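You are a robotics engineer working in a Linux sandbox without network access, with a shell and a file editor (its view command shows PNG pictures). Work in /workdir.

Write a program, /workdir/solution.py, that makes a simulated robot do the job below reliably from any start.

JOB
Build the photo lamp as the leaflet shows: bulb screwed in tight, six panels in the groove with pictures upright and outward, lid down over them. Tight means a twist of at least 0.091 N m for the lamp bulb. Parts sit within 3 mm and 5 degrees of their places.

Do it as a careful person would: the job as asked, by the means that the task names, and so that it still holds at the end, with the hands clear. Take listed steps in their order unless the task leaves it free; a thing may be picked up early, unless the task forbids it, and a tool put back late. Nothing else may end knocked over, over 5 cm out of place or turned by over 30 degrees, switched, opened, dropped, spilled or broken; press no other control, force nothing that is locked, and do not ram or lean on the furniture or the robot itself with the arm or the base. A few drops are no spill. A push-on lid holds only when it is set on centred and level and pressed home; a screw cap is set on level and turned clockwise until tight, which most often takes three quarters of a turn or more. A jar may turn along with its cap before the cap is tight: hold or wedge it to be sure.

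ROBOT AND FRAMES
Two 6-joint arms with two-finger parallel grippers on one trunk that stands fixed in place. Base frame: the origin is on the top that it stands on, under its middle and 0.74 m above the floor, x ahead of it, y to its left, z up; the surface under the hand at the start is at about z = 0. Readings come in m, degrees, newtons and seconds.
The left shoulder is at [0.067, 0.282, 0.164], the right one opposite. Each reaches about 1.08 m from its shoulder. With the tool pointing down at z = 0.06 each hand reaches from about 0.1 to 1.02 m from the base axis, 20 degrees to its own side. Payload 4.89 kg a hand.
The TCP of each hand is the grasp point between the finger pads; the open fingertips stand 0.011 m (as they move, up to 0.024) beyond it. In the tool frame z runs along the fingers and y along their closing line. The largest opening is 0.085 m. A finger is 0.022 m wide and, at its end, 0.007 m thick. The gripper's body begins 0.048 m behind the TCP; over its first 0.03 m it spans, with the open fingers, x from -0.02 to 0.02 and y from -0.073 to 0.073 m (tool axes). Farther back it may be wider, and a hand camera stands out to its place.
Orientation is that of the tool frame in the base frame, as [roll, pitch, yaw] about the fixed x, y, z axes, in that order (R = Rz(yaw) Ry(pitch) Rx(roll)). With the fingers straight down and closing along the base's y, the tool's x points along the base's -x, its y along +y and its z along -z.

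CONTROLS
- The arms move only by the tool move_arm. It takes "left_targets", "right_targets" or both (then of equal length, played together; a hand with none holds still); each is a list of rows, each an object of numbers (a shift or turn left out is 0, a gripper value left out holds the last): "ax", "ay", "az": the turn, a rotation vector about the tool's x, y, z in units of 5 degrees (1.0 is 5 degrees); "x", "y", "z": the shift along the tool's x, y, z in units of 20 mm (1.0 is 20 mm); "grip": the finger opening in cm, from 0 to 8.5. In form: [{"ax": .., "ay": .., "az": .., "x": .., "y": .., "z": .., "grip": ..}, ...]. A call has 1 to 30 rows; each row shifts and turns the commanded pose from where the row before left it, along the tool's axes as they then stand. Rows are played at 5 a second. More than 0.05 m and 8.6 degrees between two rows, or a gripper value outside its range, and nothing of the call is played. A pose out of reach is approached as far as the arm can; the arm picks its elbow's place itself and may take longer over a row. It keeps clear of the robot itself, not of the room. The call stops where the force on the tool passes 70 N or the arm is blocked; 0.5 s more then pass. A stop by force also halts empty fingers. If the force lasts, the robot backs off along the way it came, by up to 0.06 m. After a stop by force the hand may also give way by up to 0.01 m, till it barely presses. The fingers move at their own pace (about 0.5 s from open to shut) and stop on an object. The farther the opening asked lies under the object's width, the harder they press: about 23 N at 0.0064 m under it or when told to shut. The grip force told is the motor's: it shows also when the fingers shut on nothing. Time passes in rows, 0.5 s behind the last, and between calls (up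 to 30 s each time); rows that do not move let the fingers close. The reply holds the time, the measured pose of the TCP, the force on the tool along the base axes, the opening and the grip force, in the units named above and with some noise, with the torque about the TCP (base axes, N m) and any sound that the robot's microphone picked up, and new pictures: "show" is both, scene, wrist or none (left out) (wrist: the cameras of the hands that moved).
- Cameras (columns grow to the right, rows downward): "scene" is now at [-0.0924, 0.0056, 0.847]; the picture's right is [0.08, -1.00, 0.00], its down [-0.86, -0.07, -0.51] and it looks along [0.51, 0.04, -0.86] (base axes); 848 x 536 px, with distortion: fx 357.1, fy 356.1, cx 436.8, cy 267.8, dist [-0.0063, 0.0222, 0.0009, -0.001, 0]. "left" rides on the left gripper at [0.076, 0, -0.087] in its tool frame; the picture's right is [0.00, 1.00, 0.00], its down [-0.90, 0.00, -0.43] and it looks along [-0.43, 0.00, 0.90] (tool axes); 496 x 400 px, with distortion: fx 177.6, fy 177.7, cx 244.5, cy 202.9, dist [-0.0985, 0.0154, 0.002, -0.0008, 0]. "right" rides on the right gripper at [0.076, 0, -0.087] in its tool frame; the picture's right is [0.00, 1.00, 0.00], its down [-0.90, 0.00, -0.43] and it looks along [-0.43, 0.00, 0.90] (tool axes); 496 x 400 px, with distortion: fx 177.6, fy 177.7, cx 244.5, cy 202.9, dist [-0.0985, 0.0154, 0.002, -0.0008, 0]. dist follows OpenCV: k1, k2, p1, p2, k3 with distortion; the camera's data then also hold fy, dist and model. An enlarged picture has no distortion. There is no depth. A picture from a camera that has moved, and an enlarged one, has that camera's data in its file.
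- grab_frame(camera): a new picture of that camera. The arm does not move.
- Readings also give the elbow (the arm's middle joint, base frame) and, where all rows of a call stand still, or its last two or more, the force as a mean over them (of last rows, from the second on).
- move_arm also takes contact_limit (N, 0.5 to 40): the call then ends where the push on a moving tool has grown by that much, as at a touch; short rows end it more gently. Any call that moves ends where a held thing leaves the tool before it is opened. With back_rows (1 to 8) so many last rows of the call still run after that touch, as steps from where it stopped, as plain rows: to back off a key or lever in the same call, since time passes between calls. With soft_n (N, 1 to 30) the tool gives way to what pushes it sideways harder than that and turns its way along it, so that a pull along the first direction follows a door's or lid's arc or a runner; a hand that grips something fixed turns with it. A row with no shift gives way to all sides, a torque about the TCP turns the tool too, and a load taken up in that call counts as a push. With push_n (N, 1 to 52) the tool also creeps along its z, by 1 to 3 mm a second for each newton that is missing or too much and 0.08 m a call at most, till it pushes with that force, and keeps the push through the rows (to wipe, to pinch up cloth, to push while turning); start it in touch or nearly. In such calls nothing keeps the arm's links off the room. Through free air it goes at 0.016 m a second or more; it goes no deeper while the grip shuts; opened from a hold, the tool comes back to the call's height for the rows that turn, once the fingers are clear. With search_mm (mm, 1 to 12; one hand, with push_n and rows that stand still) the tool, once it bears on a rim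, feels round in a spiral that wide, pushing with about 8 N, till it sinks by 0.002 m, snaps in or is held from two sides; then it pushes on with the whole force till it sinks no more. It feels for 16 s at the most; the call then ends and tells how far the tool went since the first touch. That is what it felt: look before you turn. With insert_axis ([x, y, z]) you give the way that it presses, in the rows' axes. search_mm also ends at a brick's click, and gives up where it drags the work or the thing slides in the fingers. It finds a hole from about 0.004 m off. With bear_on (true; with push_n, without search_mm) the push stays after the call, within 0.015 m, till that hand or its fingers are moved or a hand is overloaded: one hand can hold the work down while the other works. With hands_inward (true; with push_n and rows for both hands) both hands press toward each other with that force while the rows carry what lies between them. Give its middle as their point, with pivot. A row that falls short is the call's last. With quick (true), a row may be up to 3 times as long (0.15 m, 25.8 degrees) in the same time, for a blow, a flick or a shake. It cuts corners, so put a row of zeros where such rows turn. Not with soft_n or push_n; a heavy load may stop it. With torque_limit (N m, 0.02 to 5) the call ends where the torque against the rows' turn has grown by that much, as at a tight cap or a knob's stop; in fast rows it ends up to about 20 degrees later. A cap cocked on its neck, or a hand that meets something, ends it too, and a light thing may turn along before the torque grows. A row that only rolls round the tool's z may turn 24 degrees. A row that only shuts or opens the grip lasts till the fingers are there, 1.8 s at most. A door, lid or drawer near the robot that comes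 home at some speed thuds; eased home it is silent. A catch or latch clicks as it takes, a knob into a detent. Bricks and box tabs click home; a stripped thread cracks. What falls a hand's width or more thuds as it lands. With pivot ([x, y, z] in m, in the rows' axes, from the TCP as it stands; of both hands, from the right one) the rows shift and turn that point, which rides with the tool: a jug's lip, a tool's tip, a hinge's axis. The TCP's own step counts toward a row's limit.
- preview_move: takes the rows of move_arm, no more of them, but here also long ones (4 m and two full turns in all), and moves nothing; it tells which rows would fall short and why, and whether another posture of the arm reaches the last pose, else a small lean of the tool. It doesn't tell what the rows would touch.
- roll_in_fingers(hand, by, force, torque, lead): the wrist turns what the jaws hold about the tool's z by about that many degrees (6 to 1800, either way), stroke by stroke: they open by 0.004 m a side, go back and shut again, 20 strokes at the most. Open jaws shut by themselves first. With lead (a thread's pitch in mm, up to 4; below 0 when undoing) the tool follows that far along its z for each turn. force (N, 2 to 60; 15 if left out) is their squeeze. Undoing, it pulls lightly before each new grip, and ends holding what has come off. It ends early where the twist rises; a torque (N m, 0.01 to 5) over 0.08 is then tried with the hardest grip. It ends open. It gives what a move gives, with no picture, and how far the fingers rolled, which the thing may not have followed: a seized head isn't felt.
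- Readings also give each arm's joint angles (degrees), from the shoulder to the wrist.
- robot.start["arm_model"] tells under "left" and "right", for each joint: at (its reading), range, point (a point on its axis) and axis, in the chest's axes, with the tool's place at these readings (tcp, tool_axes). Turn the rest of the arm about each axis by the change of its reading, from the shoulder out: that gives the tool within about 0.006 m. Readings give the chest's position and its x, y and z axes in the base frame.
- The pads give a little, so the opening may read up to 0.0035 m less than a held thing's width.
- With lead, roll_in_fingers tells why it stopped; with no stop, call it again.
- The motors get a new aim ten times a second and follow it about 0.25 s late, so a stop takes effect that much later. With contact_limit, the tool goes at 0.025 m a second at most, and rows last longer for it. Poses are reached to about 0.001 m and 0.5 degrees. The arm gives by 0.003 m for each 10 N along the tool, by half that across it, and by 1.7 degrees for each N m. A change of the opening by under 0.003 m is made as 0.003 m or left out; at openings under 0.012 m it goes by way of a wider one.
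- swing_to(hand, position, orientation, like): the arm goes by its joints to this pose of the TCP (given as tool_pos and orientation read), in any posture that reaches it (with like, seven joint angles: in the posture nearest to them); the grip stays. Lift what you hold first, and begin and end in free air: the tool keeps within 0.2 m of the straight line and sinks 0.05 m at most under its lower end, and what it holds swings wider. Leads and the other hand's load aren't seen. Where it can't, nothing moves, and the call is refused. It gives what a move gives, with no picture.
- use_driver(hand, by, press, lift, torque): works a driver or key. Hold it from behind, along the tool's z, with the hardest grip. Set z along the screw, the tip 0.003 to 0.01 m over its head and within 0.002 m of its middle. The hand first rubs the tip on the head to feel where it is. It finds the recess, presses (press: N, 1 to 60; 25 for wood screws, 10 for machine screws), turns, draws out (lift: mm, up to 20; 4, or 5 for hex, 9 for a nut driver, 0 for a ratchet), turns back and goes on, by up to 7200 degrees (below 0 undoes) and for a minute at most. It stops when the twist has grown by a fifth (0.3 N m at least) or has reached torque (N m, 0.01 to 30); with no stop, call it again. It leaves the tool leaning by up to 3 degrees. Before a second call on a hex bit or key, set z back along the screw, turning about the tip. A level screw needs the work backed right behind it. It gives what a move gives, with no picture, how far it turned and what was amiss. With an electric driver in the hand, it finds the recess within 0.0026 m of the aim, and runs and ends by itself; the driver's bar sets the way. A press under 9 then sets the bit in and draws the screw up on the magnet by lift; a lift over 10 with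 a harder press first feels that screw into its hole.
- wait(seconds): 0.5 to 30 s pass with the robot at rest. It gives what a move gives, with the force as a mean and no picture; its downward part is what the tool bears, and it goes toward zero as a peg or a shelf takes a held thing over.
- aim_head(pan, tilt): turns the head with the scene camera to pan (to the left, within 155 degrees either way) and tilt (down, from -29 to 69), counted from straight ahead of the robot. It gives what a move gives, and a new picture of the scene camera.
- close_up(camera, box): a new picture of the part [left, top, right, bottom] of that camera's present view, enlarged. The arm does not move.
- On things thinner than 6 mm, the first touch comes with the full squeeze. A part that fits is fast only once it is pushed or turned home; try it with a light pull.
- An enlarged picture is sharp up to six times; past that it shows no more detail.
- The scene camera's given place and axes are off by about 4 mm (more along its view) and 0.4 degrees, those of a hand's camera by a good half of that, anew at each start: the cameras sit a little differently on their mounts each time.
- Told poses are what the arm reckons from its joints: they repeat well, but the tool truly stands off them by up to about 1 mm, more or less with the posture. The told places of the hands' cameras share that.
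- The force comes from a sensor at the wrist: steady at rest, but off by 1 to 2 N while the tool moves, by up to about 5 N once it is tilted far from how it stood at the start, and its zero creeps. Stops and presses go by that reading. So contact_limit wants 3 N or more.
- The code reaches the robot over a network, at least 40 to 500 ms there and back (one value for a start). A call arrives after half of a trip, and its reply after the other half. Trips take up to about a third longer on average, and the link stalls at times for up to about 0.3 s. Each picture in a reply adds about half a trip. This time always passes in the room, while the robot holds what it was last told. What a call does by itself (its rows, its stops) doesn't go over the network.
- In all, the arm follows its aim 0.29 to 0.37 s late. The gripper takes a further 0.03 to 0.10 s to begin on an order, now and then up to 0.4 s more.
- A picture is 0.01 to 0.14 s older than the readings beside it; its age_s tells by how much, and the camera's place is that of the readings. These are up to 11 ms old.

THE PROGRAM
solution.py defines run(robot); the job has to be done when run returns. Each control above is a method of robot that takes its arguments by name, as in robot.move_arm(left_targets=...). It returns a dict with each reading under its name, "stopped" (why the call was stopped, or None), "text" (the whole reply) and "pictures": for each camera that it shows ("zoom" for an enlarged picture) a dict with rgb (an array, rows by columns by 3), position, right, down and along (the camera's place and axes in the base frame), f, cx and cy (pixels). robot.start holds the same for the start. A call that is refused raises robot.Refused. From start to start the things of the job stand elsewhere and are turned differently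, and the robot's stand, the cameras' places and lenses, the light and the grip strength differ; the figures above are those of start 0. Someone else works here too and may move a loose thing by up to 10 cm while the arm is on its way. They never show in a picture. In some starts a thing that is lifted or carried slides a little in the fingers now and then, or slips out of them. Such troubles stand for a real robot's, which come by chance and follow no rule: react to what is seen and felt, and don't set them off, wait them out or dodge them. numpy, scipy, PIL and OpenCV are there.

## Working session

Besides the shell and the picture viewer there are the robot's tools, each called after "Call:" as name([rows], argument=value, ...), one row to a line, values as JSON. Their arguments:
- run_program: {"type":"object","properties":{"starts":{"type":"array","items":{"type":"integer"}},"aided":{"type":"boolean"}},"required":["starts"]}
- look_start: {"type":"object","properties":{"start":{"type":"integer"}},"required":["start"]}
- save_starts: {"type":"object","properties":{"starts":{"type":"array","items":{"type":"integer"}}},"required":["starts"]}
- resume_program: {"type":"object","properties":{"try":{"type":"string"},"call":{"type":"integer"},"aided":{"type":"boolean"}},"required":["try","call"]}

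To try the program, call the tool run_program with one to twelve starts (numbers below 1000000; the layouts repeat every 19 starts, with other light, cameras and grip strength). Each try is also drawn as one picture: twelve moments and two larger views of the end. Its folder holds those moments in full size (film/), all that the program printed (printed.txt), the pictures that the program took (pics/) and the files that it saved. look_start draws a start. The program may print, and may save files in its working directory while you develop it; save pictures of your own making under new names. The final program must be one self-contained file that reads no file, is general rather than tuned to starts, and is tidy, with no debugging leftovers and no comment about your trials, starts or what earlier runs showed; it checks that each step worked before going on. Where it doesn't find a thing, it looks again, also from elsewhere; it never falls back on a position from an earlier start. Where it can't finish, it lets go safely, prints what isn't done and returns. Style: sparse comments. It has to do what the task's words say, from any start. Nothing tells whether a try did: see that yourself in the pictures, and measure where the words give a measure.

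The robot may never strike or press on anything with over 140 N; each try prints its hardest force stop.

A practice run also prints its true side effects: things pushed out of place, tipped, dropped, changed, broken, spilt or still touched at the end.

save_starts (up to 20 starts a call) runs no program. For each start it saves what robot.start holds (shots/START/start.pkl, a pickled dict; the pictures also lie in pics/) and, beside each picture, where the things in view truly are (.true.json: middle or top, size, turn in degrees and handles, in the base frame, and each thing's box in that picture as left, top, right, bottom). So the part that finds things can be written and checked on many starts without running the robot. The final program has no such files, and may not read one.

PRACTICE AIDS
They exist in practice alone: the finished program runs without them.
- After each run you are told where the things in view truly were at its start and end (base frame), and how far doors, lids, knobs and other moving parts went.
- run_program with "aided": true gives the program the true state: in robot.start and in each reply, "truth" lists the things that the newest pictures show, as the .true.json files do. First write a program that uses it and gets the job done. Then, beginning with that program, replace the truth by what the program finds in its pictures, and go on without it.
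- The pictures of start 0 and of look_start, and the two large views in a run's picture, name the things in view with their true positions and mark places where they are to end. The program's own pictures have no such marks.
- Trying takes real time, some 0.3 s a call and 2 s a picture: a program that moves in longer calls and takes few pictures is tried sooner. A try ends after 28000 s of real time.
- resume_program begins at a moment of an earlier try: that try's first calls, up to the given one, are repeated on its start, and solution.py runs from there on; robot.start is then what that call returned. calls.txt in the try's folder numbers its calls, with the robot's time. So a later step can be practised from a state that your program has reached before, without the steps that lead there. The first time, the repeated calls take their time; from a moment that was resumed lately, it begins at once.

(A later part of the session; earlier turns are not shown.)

```bash
cd /workdir; cat src/30_see.py
```

```text
# ---------------------------------------------------------------- finding the parts

BENCH = np.array([0.33, -0.08, 0.0]), np.array([0.30, 0.66])


def peaks(score, count, radius):
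    score = score.copy()
    for _ in range(count):
        i, j = np.unravel_index(score.argmax(), score.shape)
        yield i, j
        cv2.circle(score, (int(j), int(i)), int(radius), -9.0, -1)


def vote(view, channel, edges, z, yaws, count=3, area=BENCH, step=0.002):
    """The best places (score, pose) for a level outline whose left side is high in the channel."""
    rgb, seen, P = view.plan(area[0] * [1, 1, 0] + z * Z, area[1], step)
    field = slopes(channel(rgb), 1.0, 0.03) * seen[..., None]
    half = int(np.linalg.norm(edges[:, :2], axis=1).max() / step) + 2
    best, which = np.full(seen.shape, -9, np.float32), np.zeros(seen.shape)
    for yaw in yaws:
        e = placed(flat(0, 0, yaw), edges)
        j, i = (e[:, :2] / step + half).round().astype(int).T
        score = 0
        for k, weights in enumerate((-e[:, 4], e[:, 3])):
            kernel = np.zeros((2 * half + 1,) * 2, np.float32)
            np.add.at(kernel, (i, j), weights / len(e))
            score = score + cv2.filter2D(field[..., k], -1, kernel, borderType=cv2.BORDER_CONSTANT)
        which[score > best] = yaw
        best = np.maximum(best, score)
    return [(best[i, j], flat(*P[i, j, :2], which[i, j])) for i, j in peaks(best, count, 0.04 / step)]


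def slid(T, x):
    return nudge(T, [x[0], x[1], 0, 0, 0, x[2]])


def silhouette(edges, low, eye):
    """Of an upright prism with these top edges: the lower edge of each side that faces the eye, else the upper one."""
    facing = ((eye - edges[:, :3]) * np.cross(edges[:, 3:6], Z)).sum(1) > 0
    edges = edges.copy()
    edges[facing, 2] = low
    return edges


def reverse(edges):
    return edges * [1, 1, 1, -1, -1, -1]


def nearest_match(view, T, edges, channel, spread=0.016, swing=6):
    """The place near T where these edges of a thing on the bench fit best."""
    pixel = np.linalg.norm(view.eye - T[:3, 3]) / view.focal[0]
    poses = [slid(T, [0, 0, yaw]) for yaw in steps(swing, 2)]
    shifts = grid(steps(spread, 0.001), steps(spread, 0.001), [0.0])
    _, k, shift = view.best_shift([placed(P, edges) for P in poses], shifts, channel, max(1.0, 0.0007 / pixel))
    return shifted(poses[k], shift)


def same_way(T, like, period):
    """T turned by a multiple of its symmetry to lie closest to `like`."""
    off = heading(T[:3, :3].T @ like[:3, 0])
    return T @ flat(0, 0, off - wrap(off, period))


# The base: origin on the bench, x towards a corner.

PLATE_EDGES = outline(hexagon(PLATE, PLATE_Z), 20)
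RIM_EDGES = outline(hexagon(RIM, PLATE_Z), 14)


def base_hull(B, top=PLATE_Z):
    return apply(B, np.vstack([hexagon(RIM + 0.002, 0), hexagon(RIM + 0.002, top)]))


def groove(B, face):
    """Where a panel's foot belongs; y points outward."""
    return B @ flat(0, 0, 30 + 60 * face) @ flat(GROOVE, 0, -90, GROOVE_Z)


def base_outline(B, eye, filled=()):
    """Its edges, and which of them lie against the inside of a panel. A panel on the near side shows its own edge."""
    edges = np.vstack([PLATE_EDGES, reverse(silhouette(RIM_EDGES, 0, apply(inv(B), eye)))])
    walled = np.zeros(len(edges), bool)
    for face in filled:
        side = slice(20 * face, 20 * face + 20)
        if apply(inv(groove(B, face)), eye)[1] > 0:
            edges[side, :2] *= (GROOVE + PANEL[1] / 2) / PLATE
        else:
            walled[side] = True
    return edges, walled


def fit_base(view, B, filled=(), slack=(0.002, 0.002, 2), reaches=(5, 3, 2)):
    """Shadows blur the corner between plate and panel, but their hues differ."""
    edges, walled = base_outline(B, view.eye, filled)
    parts = {view: edges[~walled]}
    if walled.any():
        parts[view.through(woodiness)] = reverse(edges[walled])
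    fit = Fit(list(parts), lambda x, view: (placed(slid(B, x), parts[view]), 1), slack, reaches)
    return slid(B, fit.x), fit


def base_guesses(view, area=BENCH):
    edges = np.vstack([PLATE_EDGES, reverse(RIM_EDGES)])
    return [B for score, B in vote(view, brightness, edges, PLATE_Z, steps(30, 3), 4, area) if score > 0.2]


def fit_plate(view, B):
    """The base's pose as it seems to a camera that may sit askew, or None."""
    fit = Fit([view], lambda x, _: (placed(nudge(B, x), PLATE_EDGES), 1), [0.005] * 3 + [3] * 3, (max(3, view.focal[0] / 60), 5, 3, 2))
    return nudge(B, fit.x) if fit.good[0].mean() > 0.65 else None


def find_base(view, area=BENCH):
    for B in base_guesses(view, area):
        if fit_plate(view, B) is not None:
            return fit_base(view, B, reaches=(max(3, view.focal[0] / 60), 3))[0]
    return None


def calibrate(views, bases):
    """The camera's true seat on the hand, from views of the base: (mount, base, miss in pixels)."""
    tips = hexagon(PLATE, PLATE_Z)
    seen = [view.pixels(apply(B, tips)) for view, B in zip(views, bases)]
    start = flat(*bases[0][:2, 3], heading(bases[0][:3, 0]))
    scale = np.array([0.003] * 3 + [0.25, 0.2, 0.12] + [0.02, 0.02, 5])

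    def residuals(s):
        x = s * scale
        for view in views:
            view.remount(x[:6])
        P = apply(slid(start, x[6:]), tips)
        return np.r_[np.concatenate([(view.pixels(P) - uv).ravel() for view, uv in zip(views, seen)]) / 0.4, s]

    s = least_squares(residuals, np.zeros(9)).x
    miss = 0.4 * np.sqrt(np.mean(residuals(s)[:-9] ** 2))
    return s[:6] * scale[:6], slid(start, s[6:] * scale[6:]), miss


def switch_face(views, B):
    """The side of the base that bears the red switch."""
    patch = grid(steps(0.006, 0.001), [0.0095, 0.011], np.arange(-0.006, 0.006, 0.001))
    redness = np.zeros(6)
    for face in range(6):
        P = apply(groove(B, face), patch)
        for view in views:
            r, g, b = view.colours(P).T + 6
            redness[face] = max(redness[face], np.percentile(np.log(r / np.maximum(g, b)) * view.sees(P), 85))
    return int(redness.argmax())


# The panel board: origin on the bench, x across the panels.

BOARD_EDGES = outline(rectangle(0.075, 0.098, BOARD_Z), 24)
HOLDER_EDGES = np.vstack([outline(rectangle(0.0088, 0.0355, HOLDER_Z) + h, 7) for h in HOLDERS])


def board_hull(D):
    return apply(D, corners([-0.075, -0.098, 0], [0.075, 0.098, 0.1]))


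def holder(D, k):
    """The foot of the panel in holder k; y points to the board's front."""
    return D @ flat(*HOLDERS[k][:2], 90, BOARD_Z)


def track_board(view, D):
    eye = apply(inv(D), view.eye)
    edges = np.vstack([silhouette(BOARD_EDGES, 0, eye), reverse(silhouette(HOLDER_EDGES, BOARD_Z, eye))])
    D = nearest_match(view, D, edges, woodiness)
    fit = Fit([view.through(woodiness)], lambda x, _: (placed(slid(D, x), edges), 1), (0.002, 0.002, 2), (4, 2))
    return slid(D, fit.x), fit


def find_board(view, area=BENCH):
    edges = np.vstack([BOARD_EDGES, reverse(HOLDER_EDGES[np.abs(HOLDER_EDGES[:, 4]) > 0.5])])
    for score, D in vote(view, woodiness, edges, BOARD_Z + 0.004, steps(90, 3), area=area):
        D, fit = track_board(view, D)
        if score > 0.2 and fit.share > 0.45:
            return D
    return None


# A panel: origin at the middle of its foot, z up, y through the picture.

PANEL_MIDDLE = pose(PANEL[2] / 2 * Z)


def panel_hull(T, play=0.0, low=0.0):
    """With `play`, it takes in how far the top may lean."""
    return apply(T, np.vstack([rectangle(PANEL[0] / 2, 0.002, low), rectangle(PANEL[0] / 2 + play / 2, 0.002 + play, PANEL[2])]))


def panel_foot(view, T, spread=0.014):
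    """A held panel shows edge-on, as a plain strip that ends at its foot: how far that seems off towards the camera."""
    side = np.sign(apply(inv(T), view.eye)[0])
    tick = 0.25 * np.linalg.norm(view.eye - T[:3, 3]) / view.focal[0]
    s = steps(spread, tick)
    strip = np.array([view.colours(apply(T, np.outer(side * (PANEL[0] / 2 + s), X) + y * Y)) for y in (-0.001, 0, 0.001)])
    strip /= strip[:, :16].mean() + 20
    change = 4 * np.linalg.norm(gaussian_filter1d(strip, 4, axis=1, order=1, mode="nearest"), axis=2).mean(0)
    clutter = np.cumsum(np.maximum(change - 0.02, 0)) / 4
    k = np.argmax(np.log1p(change[16:] / 0.02) - 12 * clutter[:-16]) + 16
    return s[k] if change[k] > 0.02 else 0.0


def panel_sideways(view, T):
    """T, leaning in the fingers as the long edges of that strip show."""
    x = np.sign(apply(inv(T), view.eye)[0]) * PANEL[0] / 2
    edges = np.vstack([segment([x, y, 0], [x, y, 0.06], 30, 0.03) for y in (-0.002, 0.002)])
    top = pose(PANEL[2] * Z)

    def leaning(x):
        return nudge(T @ top, [0, x[0], 0, x[1], 0, 0]) @ inv(top)

    fit = Fit([view], lambda x, _: (placed(leaning(x), edges), 0), [0.0003, 0.5], (4, 2))
    print("sideways", fit.x, fit.share, fit.count)
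    return leaning(fit.x) if fit.share > 0.5 else T


def panel_lean(view, T, spread=0.009):
    """How far the top of the panel standing at T lies off along its y, and how clearly it shows."""
    tick = 0.0001
    s = steps(spread + 0.002, tick)
    P = apply(T, grid(steps(0.024, 0.002), s, [PANEL[2]]))
    strip = view.colours(P).reshape(-1, len(s), 3)
    seen = view.sees(P).reshape(-1, len(s)).all(1)
    if seen.sum() < 6:
        return 0.0, 0.0
    profile = strip[seen].mean(0)
    rise = gaussian_filter1d(profile, 3, axis=0, order=1, mode="nearest") * 10 / profile.mean()
    width = int(round(PANEL[1] / tick))
    score = np.sqrt(np.maximum(rise[:-width].mean(1), 0.01) * np.maximum(-rise[width:].min(1), 0.01))
    return s[score.argmax() + width // 2], score.max()


def panel_skin(cell):
    """Points on a panel about its middle, each with its share of the surface as an outward vector."""
    counts = np.ceil(PANEL / cell).astype(int)
    parts = []
    for k, side in product(range(3), (0.5, -0.5)):
        P = grid(*([side] if i == k else (np.arange(n) + 0.5) / n - 0.5 for i, n in enumerate(counts))) * PANEL
        parts.append(np.c_[P, np.tile(2 * side * np.eye(3)[k] * PANEL[1] / PANEL[k] / len(P), (len(P), 1))])
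    return np.vstack(parts)


def middle_of(T):
    return (T @ PANEL_MIDDLE)[:3, 3]


def skin_of(T):
    return apply(T @ PANEL_MIDDLE, panel_skin(0.005)[:, :3])


def panel_colours(view):
    """1 where the picture is warmer than the base's white but less so than wood, else -1; 0 where it is hidden."""
    tint = np.log(cv2.GaussianBlur(view.rgb, (0, 0), 1.0) + 8) - np.log(view.white + 8)
    return np.clip(np.minimum(tint @ [-1, 4, -3] - 0.05, 0.25 - tint @ [1, 0, -1]) / 0.03, -1, 1) * view.free()


def search_panel(views, middle, spread):
    """The pose of a loose panel that covers the most of its colour in all views, by breeding random guesses."""
    maps = [panel_colours(view) for view in views]

    def colour(P, blur):
        for view, image in zip(views, maps):
            u, v = np.moveaxis(np.clip(view.pixels(P).round(), 0, view.size - 1).astype(int), -1, 0)
            yield view.eye, cv2.GaussianBlur(image, (0, 0), blur * view.focal[0] / np.linalg.norm(view.eye - middle))[v, u]

    def cover(p, R, cell):
        skin = panel_skin(cell)
        P = p[:, None] + skin[:, :3] @ R.transpose(0, 2, 1)
        total = 0
        for eye, value in colour(P, cell / 4):
            facing = np.maximum(np.einsum("nij,ni->nj", R, unit(eye - p)) @ skin[:, 3:].T, 0)
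            total += (value * facing * np.sum((eye - middle) ** 2) / ((eye - P) ** 2).sum(2)).sum(1)
        return total / len(views) + 30 * np.minimum(P[..., 2].min(1) + 0.001, 0)

    rng = np.random.default_rng(0)
    p = grid(steps(spread, 0.006), steps(spread, 0.006), np.arange(0.002, 0.06, 0.008)) + middle * [1, 1, 0]
    p = p[rng.choice(np.argsort(-sum(value for _, value in colour(p, 0.01)))[:len(p) // 25 + 60], 20000)]
    angles = np.c_[rng.normal(rng.choice([0, 0, 90], len(p)), 10), rng.normal(90, 3 + 1200 * p[:, 2]), rng.uniform(0, 360, len(p))]
    R = Rotation.from_euler("yxz", angles, degrees=True).as_matrix()
    for size in np.geomspace(0.008, 0.0004, 18):
        cell = np.clip(4 * size, 0.004, 0.015)
        score = cover(p, R, cell)
        best = np.argsort(-score)[:int(size / 0.0001)]
        parents = rng.choice(best, int(100000 * cell))
        noise = rng.normal(0, size, (len(parents), 6)) * rng.random((len(parents), 1))
        p, R = np.r_[p[best], p[parents] + noise[:, :3]], np.r_[R[best], R[parents] @ turn(1500 * noise[:, 3:])]
    return score.max(), pose(p[0], R[0]) @ inv(PANEL_MIDDLE)


def panel_face(T, eye):
    """The face that the eye sees, in the panel's axes: x across it, y along it, z out of it."""
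    side = np.sign(apply(inv(T), eye)[1])
    return PANEL_MIDDLE @ pose(side * PANEL[1] / 2 * Y, turn(-90 * side * X))


def fit_panel(views, T, slack=(0.002, 0.002, 0.002, 2, 2, 2), reaches=(5, 3, 2)):
    def moved(x):
        return nudge(T @ PANEL_MIDDLE, x) @ inv(PANEL_MIDDLE)

    edges, shapes = outline(rectangle(PANEL[0] / 2, PANEL[2] / 2, 0), 16), {}
    for view in views:
        face = panel_face(T, view.eye)
        shapes[view] = placed(face, silhouette(edges, -PANEL[1], apply(inv(T @ face), view.eye)))
    fit = Fit(views, lambda x, view: (placed(moved(x), shapes[view]), 0), slack, reaches)
    return moved(fit.x), fit


def read_panel(views, T):
    """The turn that puts the picture at +y and upright, or None. The margin under the picture is the wider one."""
    frame = reverse(outline(rectangle(0.0265, 0.0342, 0), 16))
    shifts = grid(steps(0.0015, 0.0005), [0.0], steps(0.004, 0.0002)) @ T[:3, :3].T
    sightings = []
    for view in views:
        face = panel_face(T, view.eye)
        score, _, shift = view.best_shift([placed(T @ face, frame)], shifts, brightness, 1.2)
        print("reading", round(score, 2), round(shift @ T[:3, 2] * 1000, 1), unit(apply(inv(T @ face), view.eye))[2].round(2))
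        if score > 0.35 and unit(apply(inv(T @ face), view.eye))[2] > 0.55:
            sightings.append([face[1, 2], shift @ T[:3, 2]])
    front, up = np.mean(sightings or [[0, 0]], axis=0)
    if abs(front) < 0.5 or not 0.0007 < abs(up) < 0.003:
        return None
    return PANEL_MIDDLE @ pose(R=np.diag(np.sign([front * up, front, up]))) @ inv(PANEL_MIDDLE)


# The lid: origin at the middle of its lower edge, x towards a corner.

LID_EDGES = outline(hexagon(RIM, LID_TOP), 16)


def lid_hull(T):
    return apply(T, np.vstack([hexagon(RIM + 0.001, 0), hexagon(RIM + 0.001, LID_TOP), KNOB_TOP * Z]))


def fit_lid(views, T, slack=(0.005, 0.005, 0.005, 6, 6, 3), reaches=(12, 6, 3, 2)):
    shapes = {id(view): np.vstack([silhouette(LID_EDGES, 0, apply(inv(T), view.eye)), circle(0.011, KNOB_TOP, 24)]) for view in views}
    signs = np.r_[-np.ones(len(LID_EDGES)), np.zeros(24)]
    fit = Fit(views, lambda x, view: (placed(nudge(T, x), shapes[id(view)]), signs), slack, reaches)
    return nudge(T, fit.x), fit


def find_lid(view, area=BENCH, z=BOARD_Z, least=0.5):
    score, T = vote(view, darkness, LID_EDGES, z + LID_TOP, steps(30, 3), 1, area)[0]
    print("lid vote", z, score, T[:3, 3])
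    return shifted(T, z * Z) if score > least else None


# The bulb: origin at the tip of its thread, z towards the dome.

def bulb_hull(T):
    rings = ((0.004, 0), (0.0135, 0.015), (0.0135, 0.058), (0.007, BULB_LENGTH + 0.001))
    return apply(T, np.vstack([circle(r, z, 12)[:, :3] for r, z in rings]))


def bulb_outline(T, eye):
    """Its silhouette in its own axes, running anticlockwise as the eye sees it."""
    eye = apply(inv(T), eye)
    near = np.hypot(*eye[:2])
    facing = flat(0, 0, heading(eye))
    edge = np.arccos(min(BULB_R / max(near, 1e-6), 0.9))
    x, y = BULB_R * np.cos(edge), BULB_R * np.sin(edge)
    parts = [segment([x, y, COLLAR], [x, y, DOME], 16), segment([x, -y, DOME], [x, -y, COLLAR], 16)]

    sight = np.array([near, 0, eye[2] - DOME])
    toward, sine = unit(sight), BULB_R / np.linalg.norm(sight)
    up = np.cross(toward, Y)
    a = np.linspace(0.15, np.pi - 0.15, 20)[:, None]
    rim = 0.985 * BULB_R * (sine * toward + np.sqrt(1 - sine ** 2) * (np.cos(a) * Y + np.sin(a) * up))
    parts.append(np.c_[DOME * Z + rim, np.cos(a) * up - np.sin(a) * Y])

    slant = np.degrees(np.arctan2(near, eye[2] - COLLAR))
    radius, z, side = (BULB_R, COLLAR, 1) if slant < 35 else (0.0095, 0.013, 1 if slant < 90 else -1)
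    a = np.linspace(-1.0, 1.0, 10)
    parts.append(np.c_[side * radius * np.cos(a), radius * np.sin(a), z + 0 * a, -side * np.sin(a), np.cos(a), 0 * a])
    return placed(facing, np.vstack(parts))


def fit_bulb(views, T, slack, reaches=(8, 4, 2)):
    """slack is for shifts along and turns about the bulb's axes; the turns are about its middle."""
    def moved(x):
        return nudge(T @ pose(0.035 * Z), np.r_[x, 0]) @ pose(-0.035 * Z)

    shapes = {id(view): bulb_outline(T, view.eye) for view in views}
    fit = Fit(views, lambda x, view: (placed(moved(x), shapes[id(view)]), 0), slack, reaches)
    return moved(fit.x), fit


def stands_upright(bulb):
    return bulb[2, 2] > 0.7


def lying_bulb(middle, yaw):
    """x points down, z along the heading yaw."""
    axis = turn(yaw * Z) @ X
    return pose(middle - 0.04 * axis, np.c_[-Z, np.cross(axis, -Z), axis])


def thread_shows(view, T):
    """How clearly ridges, and an outline on both sides, show where the thread should be."""
    T = T @ flat(0, 0, heading(apply(inv(T), view.eye)))
    ridges = brightness(view.colours(apply(T, grid([0.005], steps(0.003, 0.001), np.arange(0.003, 0.0115, 0.0007)))))
    ridges = ridges.reshape(7, -1).mean(0)
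    left, inner_left, inner_right, right = (
        np.log(view.colours(apply(T, grid([0.0], y + steps(0.001, 0.001), 0.007 + steps(0.003, 0.001)))).mean(0) + 8)
        for y in (-0.0105, -0.004, 0.004, 0.0105))
    return np.median(np.abs(ridges[2:] - ridges[:-2])) * np.linalg.norm([left - inner_left, right - inner_right], axis=1).min()


def white_spots(view, count=5):
    """Middles of white patches about as wide as the bulb, clearest first."""
    step = 0.002
    rgb, seen, P = view.plan(BENCH[0] + (BOARD_Z + BULB_R) * Z, BENCH[1], step)
    white = whiteness(rgb)
    small, large = (cv2.morphologyEx(white, cv2.MORPH_OPEN, cv2.getStructuringElement(cv2.MORPH_ELLIPSE, (k, k)))
                    for k in (9, 23))
    score = cv2.GaussianBlur((small - large) * (small - np.median(white[seen]) > 0) * seen, (0, 0), 4)
    return [P[i, j] for i, j in peaks(score, count, 0.045 / step) if score[i, j] > 0.06]


def find_bulb(view, spot, spread=0.018):
    """The bulb near a spot of the picture, lying or standing in its ring: (score, pose), or None."""
    def at(z):
        return view.eye + (spot - view.eye) * (z - view.eye[2]) / (spot[2] - view.eye[2])

    shifts = grid(steps(spread, 0.002), steps(spread, 0.002), [0.0])
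    blur = max(1.0, 0.0012 * view.focal[0] / np.linalg.norm(spot - view.eye))
    lying = [lying_bulb(at(BOARD_Z + BULB_R), yaw) for yaw in range(0, 360, 10)]
    first = lying[view.best_shift([placed(T, bulb_outline(T, view.eye)) for T in lying], shifts, whiteness, blur)[1]]
    middle, yaw = apply(first, 0.04 * Z), heading(first[:3, 2])
    guesses = [(lying_bulb(middle, yaw + flip), [0.004, 0.004, 0.004, 8, 1]) for flip in (0, 180)]
    guesses.append((pose(at(0.05) - 0.04 * Z), [0.004, 0.004, 0.001, 2, 2]))
    results = []
    for T, slack in guesses:
        shape = placed(T, bulb_outline(T, view.eye))
        T = shifted(T, view.best_shift([shape], shifts, whiteness, blur)[2])
        T, fit = fit_bulb([view], T, slack, (3 * blur, 1.5 * blur, 2))
        score = view.best_shift([placed(T, bulb_outline(T, view.eye))], np.zeros((1, 3)), whiteness, 1.5)[0]
        if not stands_upright(T):
            T = max(T, T @ pose(0.079 * Z, turn(180 * X)), key=lambda T: thread_shows(view, T))
            body, thread = (np.median(brightness(view.colours(apply(T, grid(steps(0.003, 0.003), steps(0.003, 0.003), z)))))
                            for z in ([0.03, 0.04, 0.05], [0.003, 0.005, 0.007]))
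            score += 0.3 * np.clip(body - thread - 0.35, -1, 0)
        results.append((score * (0.5 + 0.5 * fit.share), T))
    return max(results, key=lambda result: result[0])


# The leaflet: origin at the middle of its foot, x to its back.

def leaflet_points(T, step=0.02):
    y, z = grid(steps(0.22, step), np.arange(0, 0.281, step)).T
    return apply(T, np.c_[0.4 * z, y, z])


def find_leaflet(view):
    foot = segment(0.21 * Y, -0.21 * Y, 100, 0)
    score, T = vote(view, brightness, foot, 0.0, steps(36, 1.5), 1, (np.array([0.46, -0.1, 0]), [0.16, 0.6]), 0.004)[0]
    return T if score > 0.4 else None
```

```bash
cd /workdir; cat src/40_bench.py src/50_bulb.py
```

```text
# ---------------------------------------------------------------- the bench

MAST = beads([0, 0, 0], [0, 0, 0.8], 0.045)
PANEL_BALLS = np.vstack([beads([-0.0275, 0, z], [0.0275, 0, z], 0.004) for z in (0.004, 0.03, 0.06, 0.088)])
BULB_BALLS = beads(0.01 * Z, DOME * Z, BULB_R)
LID_BALLS = np.vstack([np.c_[outline(hexagon(r, 0.006), 5)[:, :3], np.full(30, 0.008)] for r in (0.03, 0.06)]
                      + [[0, 0, 0.022, 0.014]])
BASE_BALLS = np.c_[outline(hexagon(0.055, 0.012), 5)[:, :3], np.full(30, 0.012)]
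LOOKOUTS = [(0.33, -0.2), (0.33, 0.1), (0.3, -0.38), (0.42, -0.05), (0.25, -0.05)]
HIGH = 0.38
WAYPOINTS = grid([0.2, 0.3, 0.4], steps(0.5, 0.125), [0.18, 0.25, HIGH])


class Bench:
    """Keeps track of the things on the bench and moves the arms among them."""

    def __init__(self, robot):
        readings = dict(robot.start)
        self.left, self.right = (Arm(robot, name, readings) for name in ("left", "right"))
        self.base = self.board = self.lid = self.bulb = self.leaflet = self.switch = None
        self.waiting = list(range(len(HOLDERS)))
        self.filled, self.loose, self.failed, self.drags = [], [], [], []
        self.turned = self.mishap = None
        self.picture_known = True
        self.tight = self.closed = False

    def other(self, arm):
        return self.right if arm is self.left else self.left

    def carrier(self):
        return next((arm for arm in (self.left, self.right) if arm.load), None)

    def standing(self):
        waiting = [holder(self.board, k) for k in self.waiting] if self.board is not None else []
        return waiting + [groove(self.base, face) for face in self.filled]

    def panels(self):
        return self.standing() + [T for T, _ in self.loose]

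    def bulb_pose(self):
        return self.bulb if self.turned is None else self.base @ pose(BULB_HOME * Z)

    def obstacles(self, arm, beside=None):
        """Balls that fill all the arm must keep off; the other hand is at `beside`, else where it is now."""
        other = self.other(arm)
        beside = other.aim if beside is None else beside
        parts = [MAST, other.body(beside), carried(beside, self.fingers(other))]
        things = [(self.base, BASE_BALLS), (self.lid, LID_BALLS), (self.bulb_pose(), BULB_BALLS)]
        parts += [carried(T, balls) for T, balls in things + [(T, PANEL_BALLS) for T in self.panels()] if T is not None]
        if self.leaflet is not None:
            points = leaflet_points(self.leaflet, 0.025)
            parts.append(np.c_[points, np.full(len(points), 0.012)])
        return np.vstack(parts)

    @staticmethod
    def fingers(arm):
        balls = {"panel": PANEL_BALLS, "bulb": BULB_BALLS, "lid": LID_BALLS}
        return FINGERS if arm.load is None else np.vstack([FINGERS, carried(arm.held, balls[arm.load])])

    @staticmethod
    def berth(arm):
        return downward([0.5, 0.29 * arm.side, 0.44], -60 * arm.side)

    def fits(self, arm, poses, margin=0.004, extra=np.zeros((0, 4))):
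        """Whether the arm can stand at all these poses while the other one is parked."""
        obstacles = self.obstacles(arm, self.berth(self.other(arm)))
        return all(arm.reaches(T, 2) and arm.room(T, obstacles, extra).min() > margin for T in poses)

    def stand(self, arm, place, offset, swing=0):
        """An upright tool pose at this offset (tool axes) from a place, turned by about `swing` from the present one."""
        wish = heading(-arm.aim[:3, 0]) + swing
        for yaw in sorted(range(-180, 180, 15), key=lambda yaw: abs(wrap(yaw - wish))):
            T = downward(place, yaw) @ pose(offset)
            if self.fits(arm, [T], 0.01):
                return T
        raise Blocked(f"the {arm.name} arm can't get over {place.round(3)}")

    def travel(self, arm, goal, grip=None):
        """Goes straight to the goal where that is clear, else over the top or by a detour."""
        arm.rebase()
        obstacles, extra, start = self.obstacles(arm), self.fingers(arm), arm.aim
        need = np.minimum(np.minimum(arm.room(start, obstacles, extra), arm.room(goal, obstacles, extra)) - 0.003, 0.015)

        def raised(T, z):
            return shifted(T, max(z - T[2, 3], 0) * Z)

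        def ways():
            yield []
            for z in (0.16, 0.22, 0.3, HIGH):
                yield [raised(start, z), raised(goal, z)]
            for place in WAYPOINTS[cdist(WAYPOINTS, [start[:3, 3], goal[:3, 3]]).sum(1).argsort()]:
                for via in (pose(place, goal[:3, :3]), pose(place, start[:3, :3]), downward(place, 0)):
                    for first, last in product((place[2], 0), repeat=2):
                        yield [raised(start, first), via, raised(goal, last)]

        for stops in ways():
            if all(arm.reaches(T) and np.all(arm.room(T, obstacles, extra) > need) for T in stops):
                poses = arm.way([start, *stops, goal])
                if poses and all(np.all(arm.room(T, obstacles, extra) > need) for T in poses):
                    return arm.play(poses, grip)
        raise Blocked(f"the {arm.name} arm has no clear way to {goal[:3, 3].round(3)}")

    def park(self, arm):
        if gap(arm.aim, self.berth(arm))[0] > 0.01:
            self.travel(arm, self.berth(arm))

    def go(self, arm, goal, grip=None):
        self.park(self.other(arm))
        self.travel(arm, goal, grip)

    def plan_meeting(self, giver, grasps):
        """The giver's pose and the taker's grasp for passing a thing on, both hands slanting down towards each other."""
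        taker = self.other(giver)
        for G in grasps:
            D = giver.held @ G
            if distances(HAND, carried(D, HAND)).min() < 0:
                continue
            down, across = unit(D[:3, 2] + Z + 1e-6 * X), unit(D[:3, 2] - Z)
            R = np.c_[-Z, -taker.side * Y, -taker.side * X] @ np.c_[down, across, np.cross(down, across)].T
            for place, swing in product(grid([0.30, 0.25, 0.35], [-0.05, -0.12, 0.05], [0.18, 0.22, 0.27]), (0, 20, -20)):
                T = pose(place, turn(swing * Z) @ R)
                if (self.fits(giver, [T, backed(T, 0.06)], 0.012, self.fingers(giver))
                        and self.fits(taker, [T @ D, backed(T @ D, 0.07)], 0.012)):
                    return T, G
        raise Blocked(f"there is no room to pass the {giver.load} to the other hand")

    def meet(self, giver, grasps):
        """Brings the empty hand up to what the giver holds; tells for which of the grasps."""
        T, G = self.plan_meeting(giver, grasps)
        self.go(giver, T)
        self.travel(self.other(giver), backed(T @ giver.held @ G, 0.06), 0.085)
        return G

    def look(self, arm, points=None, *, past=()):
        """A picture that knows what the tall things and the hand's load hide, but for those named in `past`."""
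        view = arm.look(points)
        if "load" not in past and arm.load is not None:
            view.own.append({"panel": panel_hull, "bulb": bulb_hull, "lid": lid_hull}[arm.load](arm.thing))
        return self.screen(view, past)

    def screen(self, view, past=()):
        view.hidden = []
        if "panels" not in past:
            view.hidden += [panel_hull(T, 0.005, 0.021) for T in self.standing()] + [panel_hull(T, 0.002) for T, _ in self.loose]
        if "bulb" not in past and self.bulb_pose() is not None:
            view.hidden.append(bulb_hull(self.bulb_pose()))
        return view

    def overviews(self, arm):
        """Whole pictures of the bench, from one place after another."""
        for x, y in LOOKOUTS:
            spot = downward([x, y, 0.35], 0)
            if self.fits(arm, [spot]):
                self.go(arm, spot)
                yield self.look(arm, past=("panels", "bulb"))

    def mask(self, view, but=None):
        """Hides the known things in a picture, so that the others stand out."""
        hulls = {"base": (self.base, base_hull), "board": (self.board, board_hull), "lid": (self.lid, lid_hull),
                 "leaflet": (self.leaflet, leaflet_points)}
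        view.hidden += [hull(T) for name, (T, hull) in hulls.items() if T is not None and name != but]
        return view

    def survey(self):
        for arm in (self.left, self.right):
            arm.move(shifted(arm.aim, (HIGH - arm.aim[2, 3]) * Z), step=0.04)
        finders = {"leaflet": find_leaflet, "base": find_base, "board": find_board, "lid": find_lid}
        for view in self.overviews(self.right):
            for name, find in finders.items():
                if getattr(self, name) is None:
                    setattr(self, name, find(self.mask(view)))
            missing = [name for name in finders if getattr(self, name) is None]
            if not missing:
                return
        raise Trouble("can't find the " + " or the ".join(missing))

    def search(self, arm, name, find):
        for view in self.overviews(arm):
            found = find(self.mask(view, name))
            if found is not None:
                return found
        raise Trouble(f"can't find the {name}")

    def accept_base(self, view, B, **how):
        """Takes over the base's pose if the picture shows it near B."""
        before = self.base
        self.base = same_way(B, before, 60)
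        B, fit = fit_base(self.screen(view), self.base, self.filled, **how)
        print("base", (B - before)[:2, 3] * 1000, heading(B[:3, 0]), fit.share, fit.count)
        found = fit.share > 0.55 and fit.count > 20
        self.base = B if found else before
        return found

    def see_base(self, arm, view=None):
        """Measures the base from where the hand is; tells whether it could do so without moving."""
        view = view or self.look(arm, base_hull(self.base))
        if self.accept_base(view, self.base, slack=(0.0007, 0.0007, 0.7), reaches=(3, 2)):
            return True
        edges = base_outline(self.base, view.eye, self.filled)[0]
        if self.accept_base(view, nearest_match(self.screen(view), self.base, edges, brightness)):
            return True
        for view in self.overviews(arm):
            for B in base_guesses(self.mask(view, "base")):
                if self.accept_base(view, B):
                    return False
        raise Trouble("can't find the base")

    def see_board(self, arm):
        """Measures the panel board from where the hand is; tells whether it was where it had been."""
        D, fit = track_board(self.look(arm, board_hull(self.board)), self.board)
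        print("board", D[:2, 3], heading(D[:3, 0]), fit.share, fit.count)
        if fit.share > 0.45 and fit.count > 20:
            self.board = D
            return True
        self.board = self.search(arm, "board", find_board)
        return False

    def calibrate(self, arm):
        """Looks at the base from four sides to learn how the camera sits and how it renders white, and where the switch is."""
        for _ in range(4):
            if arm.calibrated:
                return
            views, bases = [], []
            ahead = -arm.side * arm.solve(downward(self.base[:3, 3] + 0.15 * Z, 0))[0][0]
            for yaw, z in ((-135, 0.17), (-45, 0.135), (45, 0.17), (135, 0.135)):
                spots = [downward(self.base[:3, 3] + z * Z, ahead + yaw) @ pose([0.02, 0, -up]) for up in (0, 0.04, 0.08)]
                spot = next((T for T in spots if self.fits(arm, [T], 0.012)), None)
                if spot is None:
                    continue
                self.go(arm, spot, 0.085)
                view = self.look(arm, base_hull(self.base))
                fits = (fit_plate(view, same_way(B, self.base, 60)) for B in base_guesses(view, (self.base[:3, 3], 0.11)))
                B = next((B for B in fits if B is not None), None)
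                if B is None:
                    self.base = same_way(self.search(arm, "base", find_base), self.base, 60)
                    break
                self.base = flat(*B[:2, 3], heading(B[:3, 0]))
                views.append(view)
                bases.append(B)
            if len(views) >= 3:
                mount, base, miss = calibrate(views, bases)
                print("calibrated", arm.name, mount, base[:3, 3], heading(base[:3, 0]), miss)
                if miss < 0.8:
                    plate = apply(base, circle(0.035, PLATE_Z, 40)[:, :3])
                    arm.mount, self.base = mount, base
                    arm.white = np.median(np.vstack([view.colours(plate) for view in views]), axis=0)
                    self.switch = switch_face(views, base)
        if not arm.calibrated:
            raise Trouble(f"can't calibrate the {arm.name} camera on the base")


# ---------------------------------------------------------------- the bulb

def pinch(place, R, tilt, depth, width):
    """Tool pose whose fingertips, shut to this width, pass a place by `depth`; it tilts about the closing line."""
    return backed(pose(place, R @ turn(tilt * Y)), fingertip(width) - depth + 0.0001 * abs(tilt))


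# Tool poses in the bulb's axes, the upright ones first. For a lying bulb x points down.
BULB_GRASPS = {
    "dome": [pinch(DOME * Z, downward(Z, yaw)[:3, :3], tilt, 0.021, 2 * BULB_R)
             for tilt in (0, 15, -15, 25, -25, 35, -35, 42, -42) for yaw in range(0, 360, 30)],
    "neck": [pinch(0.022 * Z, np.c_[-side * Z, side * Y, X], side * tilt, 0.0098, 2 * BULB_R)
             for tilt in (0, -15, 15, -25, -35) for side in (1, -1)],
    "ends": [pinch(BULB_LENGTH / 2 * Z, np.c_[side * Y, side * Z, X], tilt, 0.0098, BULB_LENGTH)
             for tilt in (0, 12, -12, 22, -22, 30, -30, 38, -38) for side in (1, -1)]}
SPAN = {"dome": 2 * BULB_R, "neck": 2 * BULB_R, "ends": BULB_LENGTH}
NEXT_GRASPS = {"ends": ("neck", [flat(0, 0, spin) @ G for spin in (130, -130) for G in BULB_GRASPS["neck"][:2]]),
               "neck": ("dome", [pinch(DOME * Z, np.c_[X, -Y, -Z], 0, 0.015, 2 * BULB_R)])}
ENTRY_Z, TIGHT = 0.0355, 0.13


def grasp_kind(arm):
    axis = arm.held[:3, 2]
    return "ends" if abs(axis[1]) > 0.7 else "dome" if axis[2] < -0.6 else "neck"


def squared(bulb):
    """The bulb's pose, made plumb or level."""
    middle = apply(bulb, 0.04 * Z)
    return pose(middle - 0.04 * Z) if stands_upright(bulb) else lying_bulb(middle, heading(bulb[:3, 2]))


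def locate_bulb(bench):
    bench.bulb = None
    for view in bench.overviews(bench.right):
        bench.mask(view, "lid")
        guesses = sorted((find_bulb(view, spot) for spot in white_spots(view)), key=lambda guess: -guess[0])
        print("bulb guesses", [(round(s, 2), T[:3, 3]) for s, T in guesses])
        for score, T in guesses[:2]:
            if score > 0.45:
                spot = apply(T, 0.04 * Z)
                score, T = find_bulb(bench.look(bench.right, spot + corners([-0.06] * 3, [0.06] * 3)), spot)
                print("bulb near", spot, score, T[:3, 3], T[:3, 2])
                if score > 0.55:
                    bench.bulb = T
                    return
    raise Trouble("can't find the bulb")


def plan_bulb(bench):
    """An arm and a grasp; the kinds of grasp that have failed least come first."""
    kinds = ["dome"] if stands_upright(bench.bulb) else sorted(("neck", "ends"), key=bench.failed.count)
    for margin, kind, arm in product((0.02, 0.01, 0.004), kinds, (bench.right, bench.left)):
        for G in BULB_GRASPS[kind]:
            grasp = squared(bench.bulb) @ G
            if bench.fits(arm, [grasp, backed(grasp, 0.055), backed(grasp, 0.1), shifted(grasp, 0.02 * Z)], margin):
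                return arm, kind, G
    raise Trouble("the bulb is out of reach")


def pick_bulb(bench):
    locate_bulb(bench)
    arm, kind, G = plan_bulb(bench)
    print("BULB", arm.name, kind, angle(-Z, (squared(bench.bulb) @ G)[:3, 2]))
    views = []
    for distance in (0.10, 0.055):
        bench.go(arm, backed(squared(bench.bulb) @ G, distance), 0.085)
        views.append(bench.look(arm, bulb_hull(bench.bulb), past=("bulb",)))
        slack = [0.003, 0.003, 0.003, 2, 2] if kind == "dome" else [0.005, 0.003, 0.003, 4, 0.5]
        bench.bulb, fit = fit_bulb(views, bench.bulb, slack, (20, 10, 5, 3))
        print("bulb fit", fit.x, fit.share, apply(bench.bulb, 0.033 * Z), bench.bulb[:3, 2])
        if fit_bulb(views[-1:], bench.bulb, [0.001, 0.001, 0.001, 1, 1], (4, 2))[1].share < 0.5:
            raise Trouble("the bulb has moved")
    grasp = squared(bench.bulb) @ G
    arm.move(backed(grasp, 0.035), SPAN[kind] + SPARE)
    bench.failed.append(kind)
    if arm.feel(grasp, 6.0) and gap(arm.tool, grasp)[0] > 0.003:
        raise Trouble("something is in the way of the fingers at the bulb")
    arm.close_on("bulb", bench.bulb, SPAN[kind])
    bench.failed.pop()
    bench.bulb = None
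    out = shifted(arm.aim, 0.02 * Z)
    arm.play(route(arm.aim, out, step=0.005) + route(out, backed(out, 0.05), step=0.015))
    return arm


def see_held_bulb(bench, arm, slack):
    views = [bench.look(watcher, np.vstack([bulb_hull(T) for T in arm.slides()]), past=("load", "panels"))
             for watcher in (arm, bench.other(arm))]
    views[1].hidden += views[0].own
    arm.accept(fit_bulb(views, T, slack, (14, 7, 3)) for T in arm.slides())


def pass_bulb(bench, giver):
    """The other hand takes the bulb: from between its ends by the neck, from the neck by the dome."""
    taker = bench.other(giver)
    kind, grasps = NEXT_GRASPS[grasp_kind(giver)]
    giver.held = giver.held @ flat(0, 0, heading(giver.held[2]))
    G = bench.meet(giver, grasps)
    see_held_bulb(bench, giver, [0.002, 0.001, 0.003, 1, 4])
    taker.take_from(giver, G, SPAN[kind])
    return taker


def show_held_bulb(bench, arm):
    """Has the other hand look along the closing line, about which the bulb may have tipped."""
    arm.held = arm.held @ flat(0, 0, heading(arm.held[1]))
    arm.held[1, 3] = 0.0
    with suppress(Blocked):
        bench.meet(arm, [flat(0, 0, spin) @ backed(G, 0.02) for spin in (0, 180) for G in BULB_GRASPS["neck"][:2]])
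        see_held_bulb(bench, arm, [0.0003, 0.002, 0.003, 3, 0.3])


def free_arc(bench, arm, tool_at):
    """The longest clockwise turn (first yaw, degrees) that the hand can make over the socket."""
    obstacles = bench.obstacles(arm, bench.berth(bench.other(arm)))
    best, run = [], []
    for yaw in range(180, -541, -10):
        T = tool_at(yaw)
        run = run + [yaw] if arm.reaches(T, 2) and arm.room(T, obstacles).min() > 0.008 else []
        best = max(best, run, key=len)
    if len(best) < 7:
        raise Trouble("there is no room to turn the hand over the socket")
    return best[0], min(best[0] - best[-1], 240)


def helix(start, centre, degrees, step=8.0):
    """Poses that turn clockwise about an upright axis and sink with the thread."""
    turns = np.linspace(0, degrees, int(np.ceil(abs(degrees) / step)) + 1)[1:]
    return [flat(*centre[:2], -a, -PITCH * a / 360) @ pose(-centre * [1, 1, 0]) @ start for a in turns]


def start_thread(bench, arm):
    """Sets the held bulb into the socket and gives it its first turn."""
    def tool_for(z, yaw):
        R = downward(Z, yaw)[:3, :3] @ align(arm.held[:3, 2], -Z)
        return pose(bench.base[:3, 3] + z * Z - R @ arm.held[:3, 3], R)

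    for _ in range(4):
        yaw, arc = free_arc(bench, arm, lambda yaw: tool_for(ENTRY_Z, yaw))
        bench.go(arm, tool_for(SOCKET_Z + 0.03, yaw))
        if bench.see_base(arm) and gap(arm.aim, tool_for(SOCKET_Z + 0.03, yaw))[0] < 0.005:
            break
    arm.settle(tool_for(SOCKET_Z + 0.025, yaw))
    touched = arm.feel(tool_for(SOCKET_Z + 0.003, yaw), 4.0, 0.003) or arm.feel(tool_for(ENTRY_Z - 0.012, yaw), 4.0, 0.001)
    off = arm.thing[:3, 3] - bench.base[:3, 3] - ENTRY_Z * Z
    print("tip", off * 1000)
    if not touched or np.hypot(*off[:2]) > 0.003 or off[2] > 0.02:
        raise Trouble("the bulb does not enter the socket")
    arm.move(shifted(arm.aim, -0.001 * Z))
    arm.follow(helix(arm.aim, bench.base[:3, 3], arc), torque_limit=0.09)
    arm.let_go(2 * BULB_R + SPARE)
    bench.turned = arc
    arm.move(backed(arm.aim, 0.045), step=0.015)


def tighten(arm):
    """Presses the base down through the bulb and turns on in small steps; gives the twist that lasted."""
    arm.move(shifted(arm.aim, -0.003 * Z))
    twists = [0.0] * 3
    for _ in range(24):
        arm.follow(route(arm.aim, arm.aim @ flat(0, 0, 2.5), swing=1.3))
        twists.append(arm.read("ft_torque")[2])
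        if twists[-1] > 0.25 or min(twists[-3:]) > 0.155:
            break
    print("twists", twists)
    return np.mean(twists[-3:])


def screw_tight(bench):
    def bulb():
        return bench.base @ pose(max(ENTRY_Z - PITCH * bench.turned / 360, BULB_HOME) * Z)

    def tool_at(yaw):
        return downward(apply(bulb(), 0.051 * Z), yaw)

    arm = min((bench.left, bench.right), key=lambda arm: gap(arm.aim, bench.base)[0])
    for _ in range(40):
        yaw, arc = free_arc(bench, arm, tool_at)
        bench.go(arm, backed(tool_at(yaw), 0.05), 2 * BULB_R + SPARE)
        if not bench.see_base(arm) or gap(arm.aim, backed(tool_at(yaw), 0.05))[0] > 0.005:
            continue
        arm.settle(backed(tool_at(yaw), 0.03))
        if arm.feel(tool_at(yaw), 6.0) and gap(arm.tool, tool_at(yaw))[0] > 0.004:
            raise Trouble("something is in the way of the fingers at the socket")
        idle = arm.read("ft_torque")[2]
        arm.grip(0.0)
        if arm.width < BULB_R:
            bench.turned = None
            raise Trouble("the bulb is not in its socket")
        turned = bench.turned
        arm.move(shifted(arm.aim, -0.003 * Z))
        stopped = arm.follow(helix(arm.aim, arm.aim[:3, 3], arc, 8.0 if turned + arc < 1000 else 3.0), torque_limit=0.07)
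        firm = stopped and tighten(arm) - idle > TIGHT
        bench.turned = turned + (yaw - heading(-arm.aim[:3, 0]) + 20) % 360 - 20
        bench.tight = firm and bench.turned > 500
        print("turned", bench.turned, firm)
        if firm and not bench.tight:
            arm.play(helix(arm.aim, arm.aim[:3, 3], turned - bench.turned))
            bench.turned = turned
        arm.let_go(2 * BULB_R + SPARE)
        arm.move(backed(arm.aim, 0.055))
        if bench.tight:
            return
        if bench.turned > 2400:
            break
    raise Trouble("the bulb does not get tight")


def fit_the_bulb(bench):
    if bench.turned is None:
        arm = bench.carrier() or pick_bulb(bench)
        while grasp_kind(arm) != "dome":
            arm = pass_bulb(bench, arm)
        show_held_bulb(bench, arm)
        start_thread(bench, arm)
    screw_tight(bench)
```

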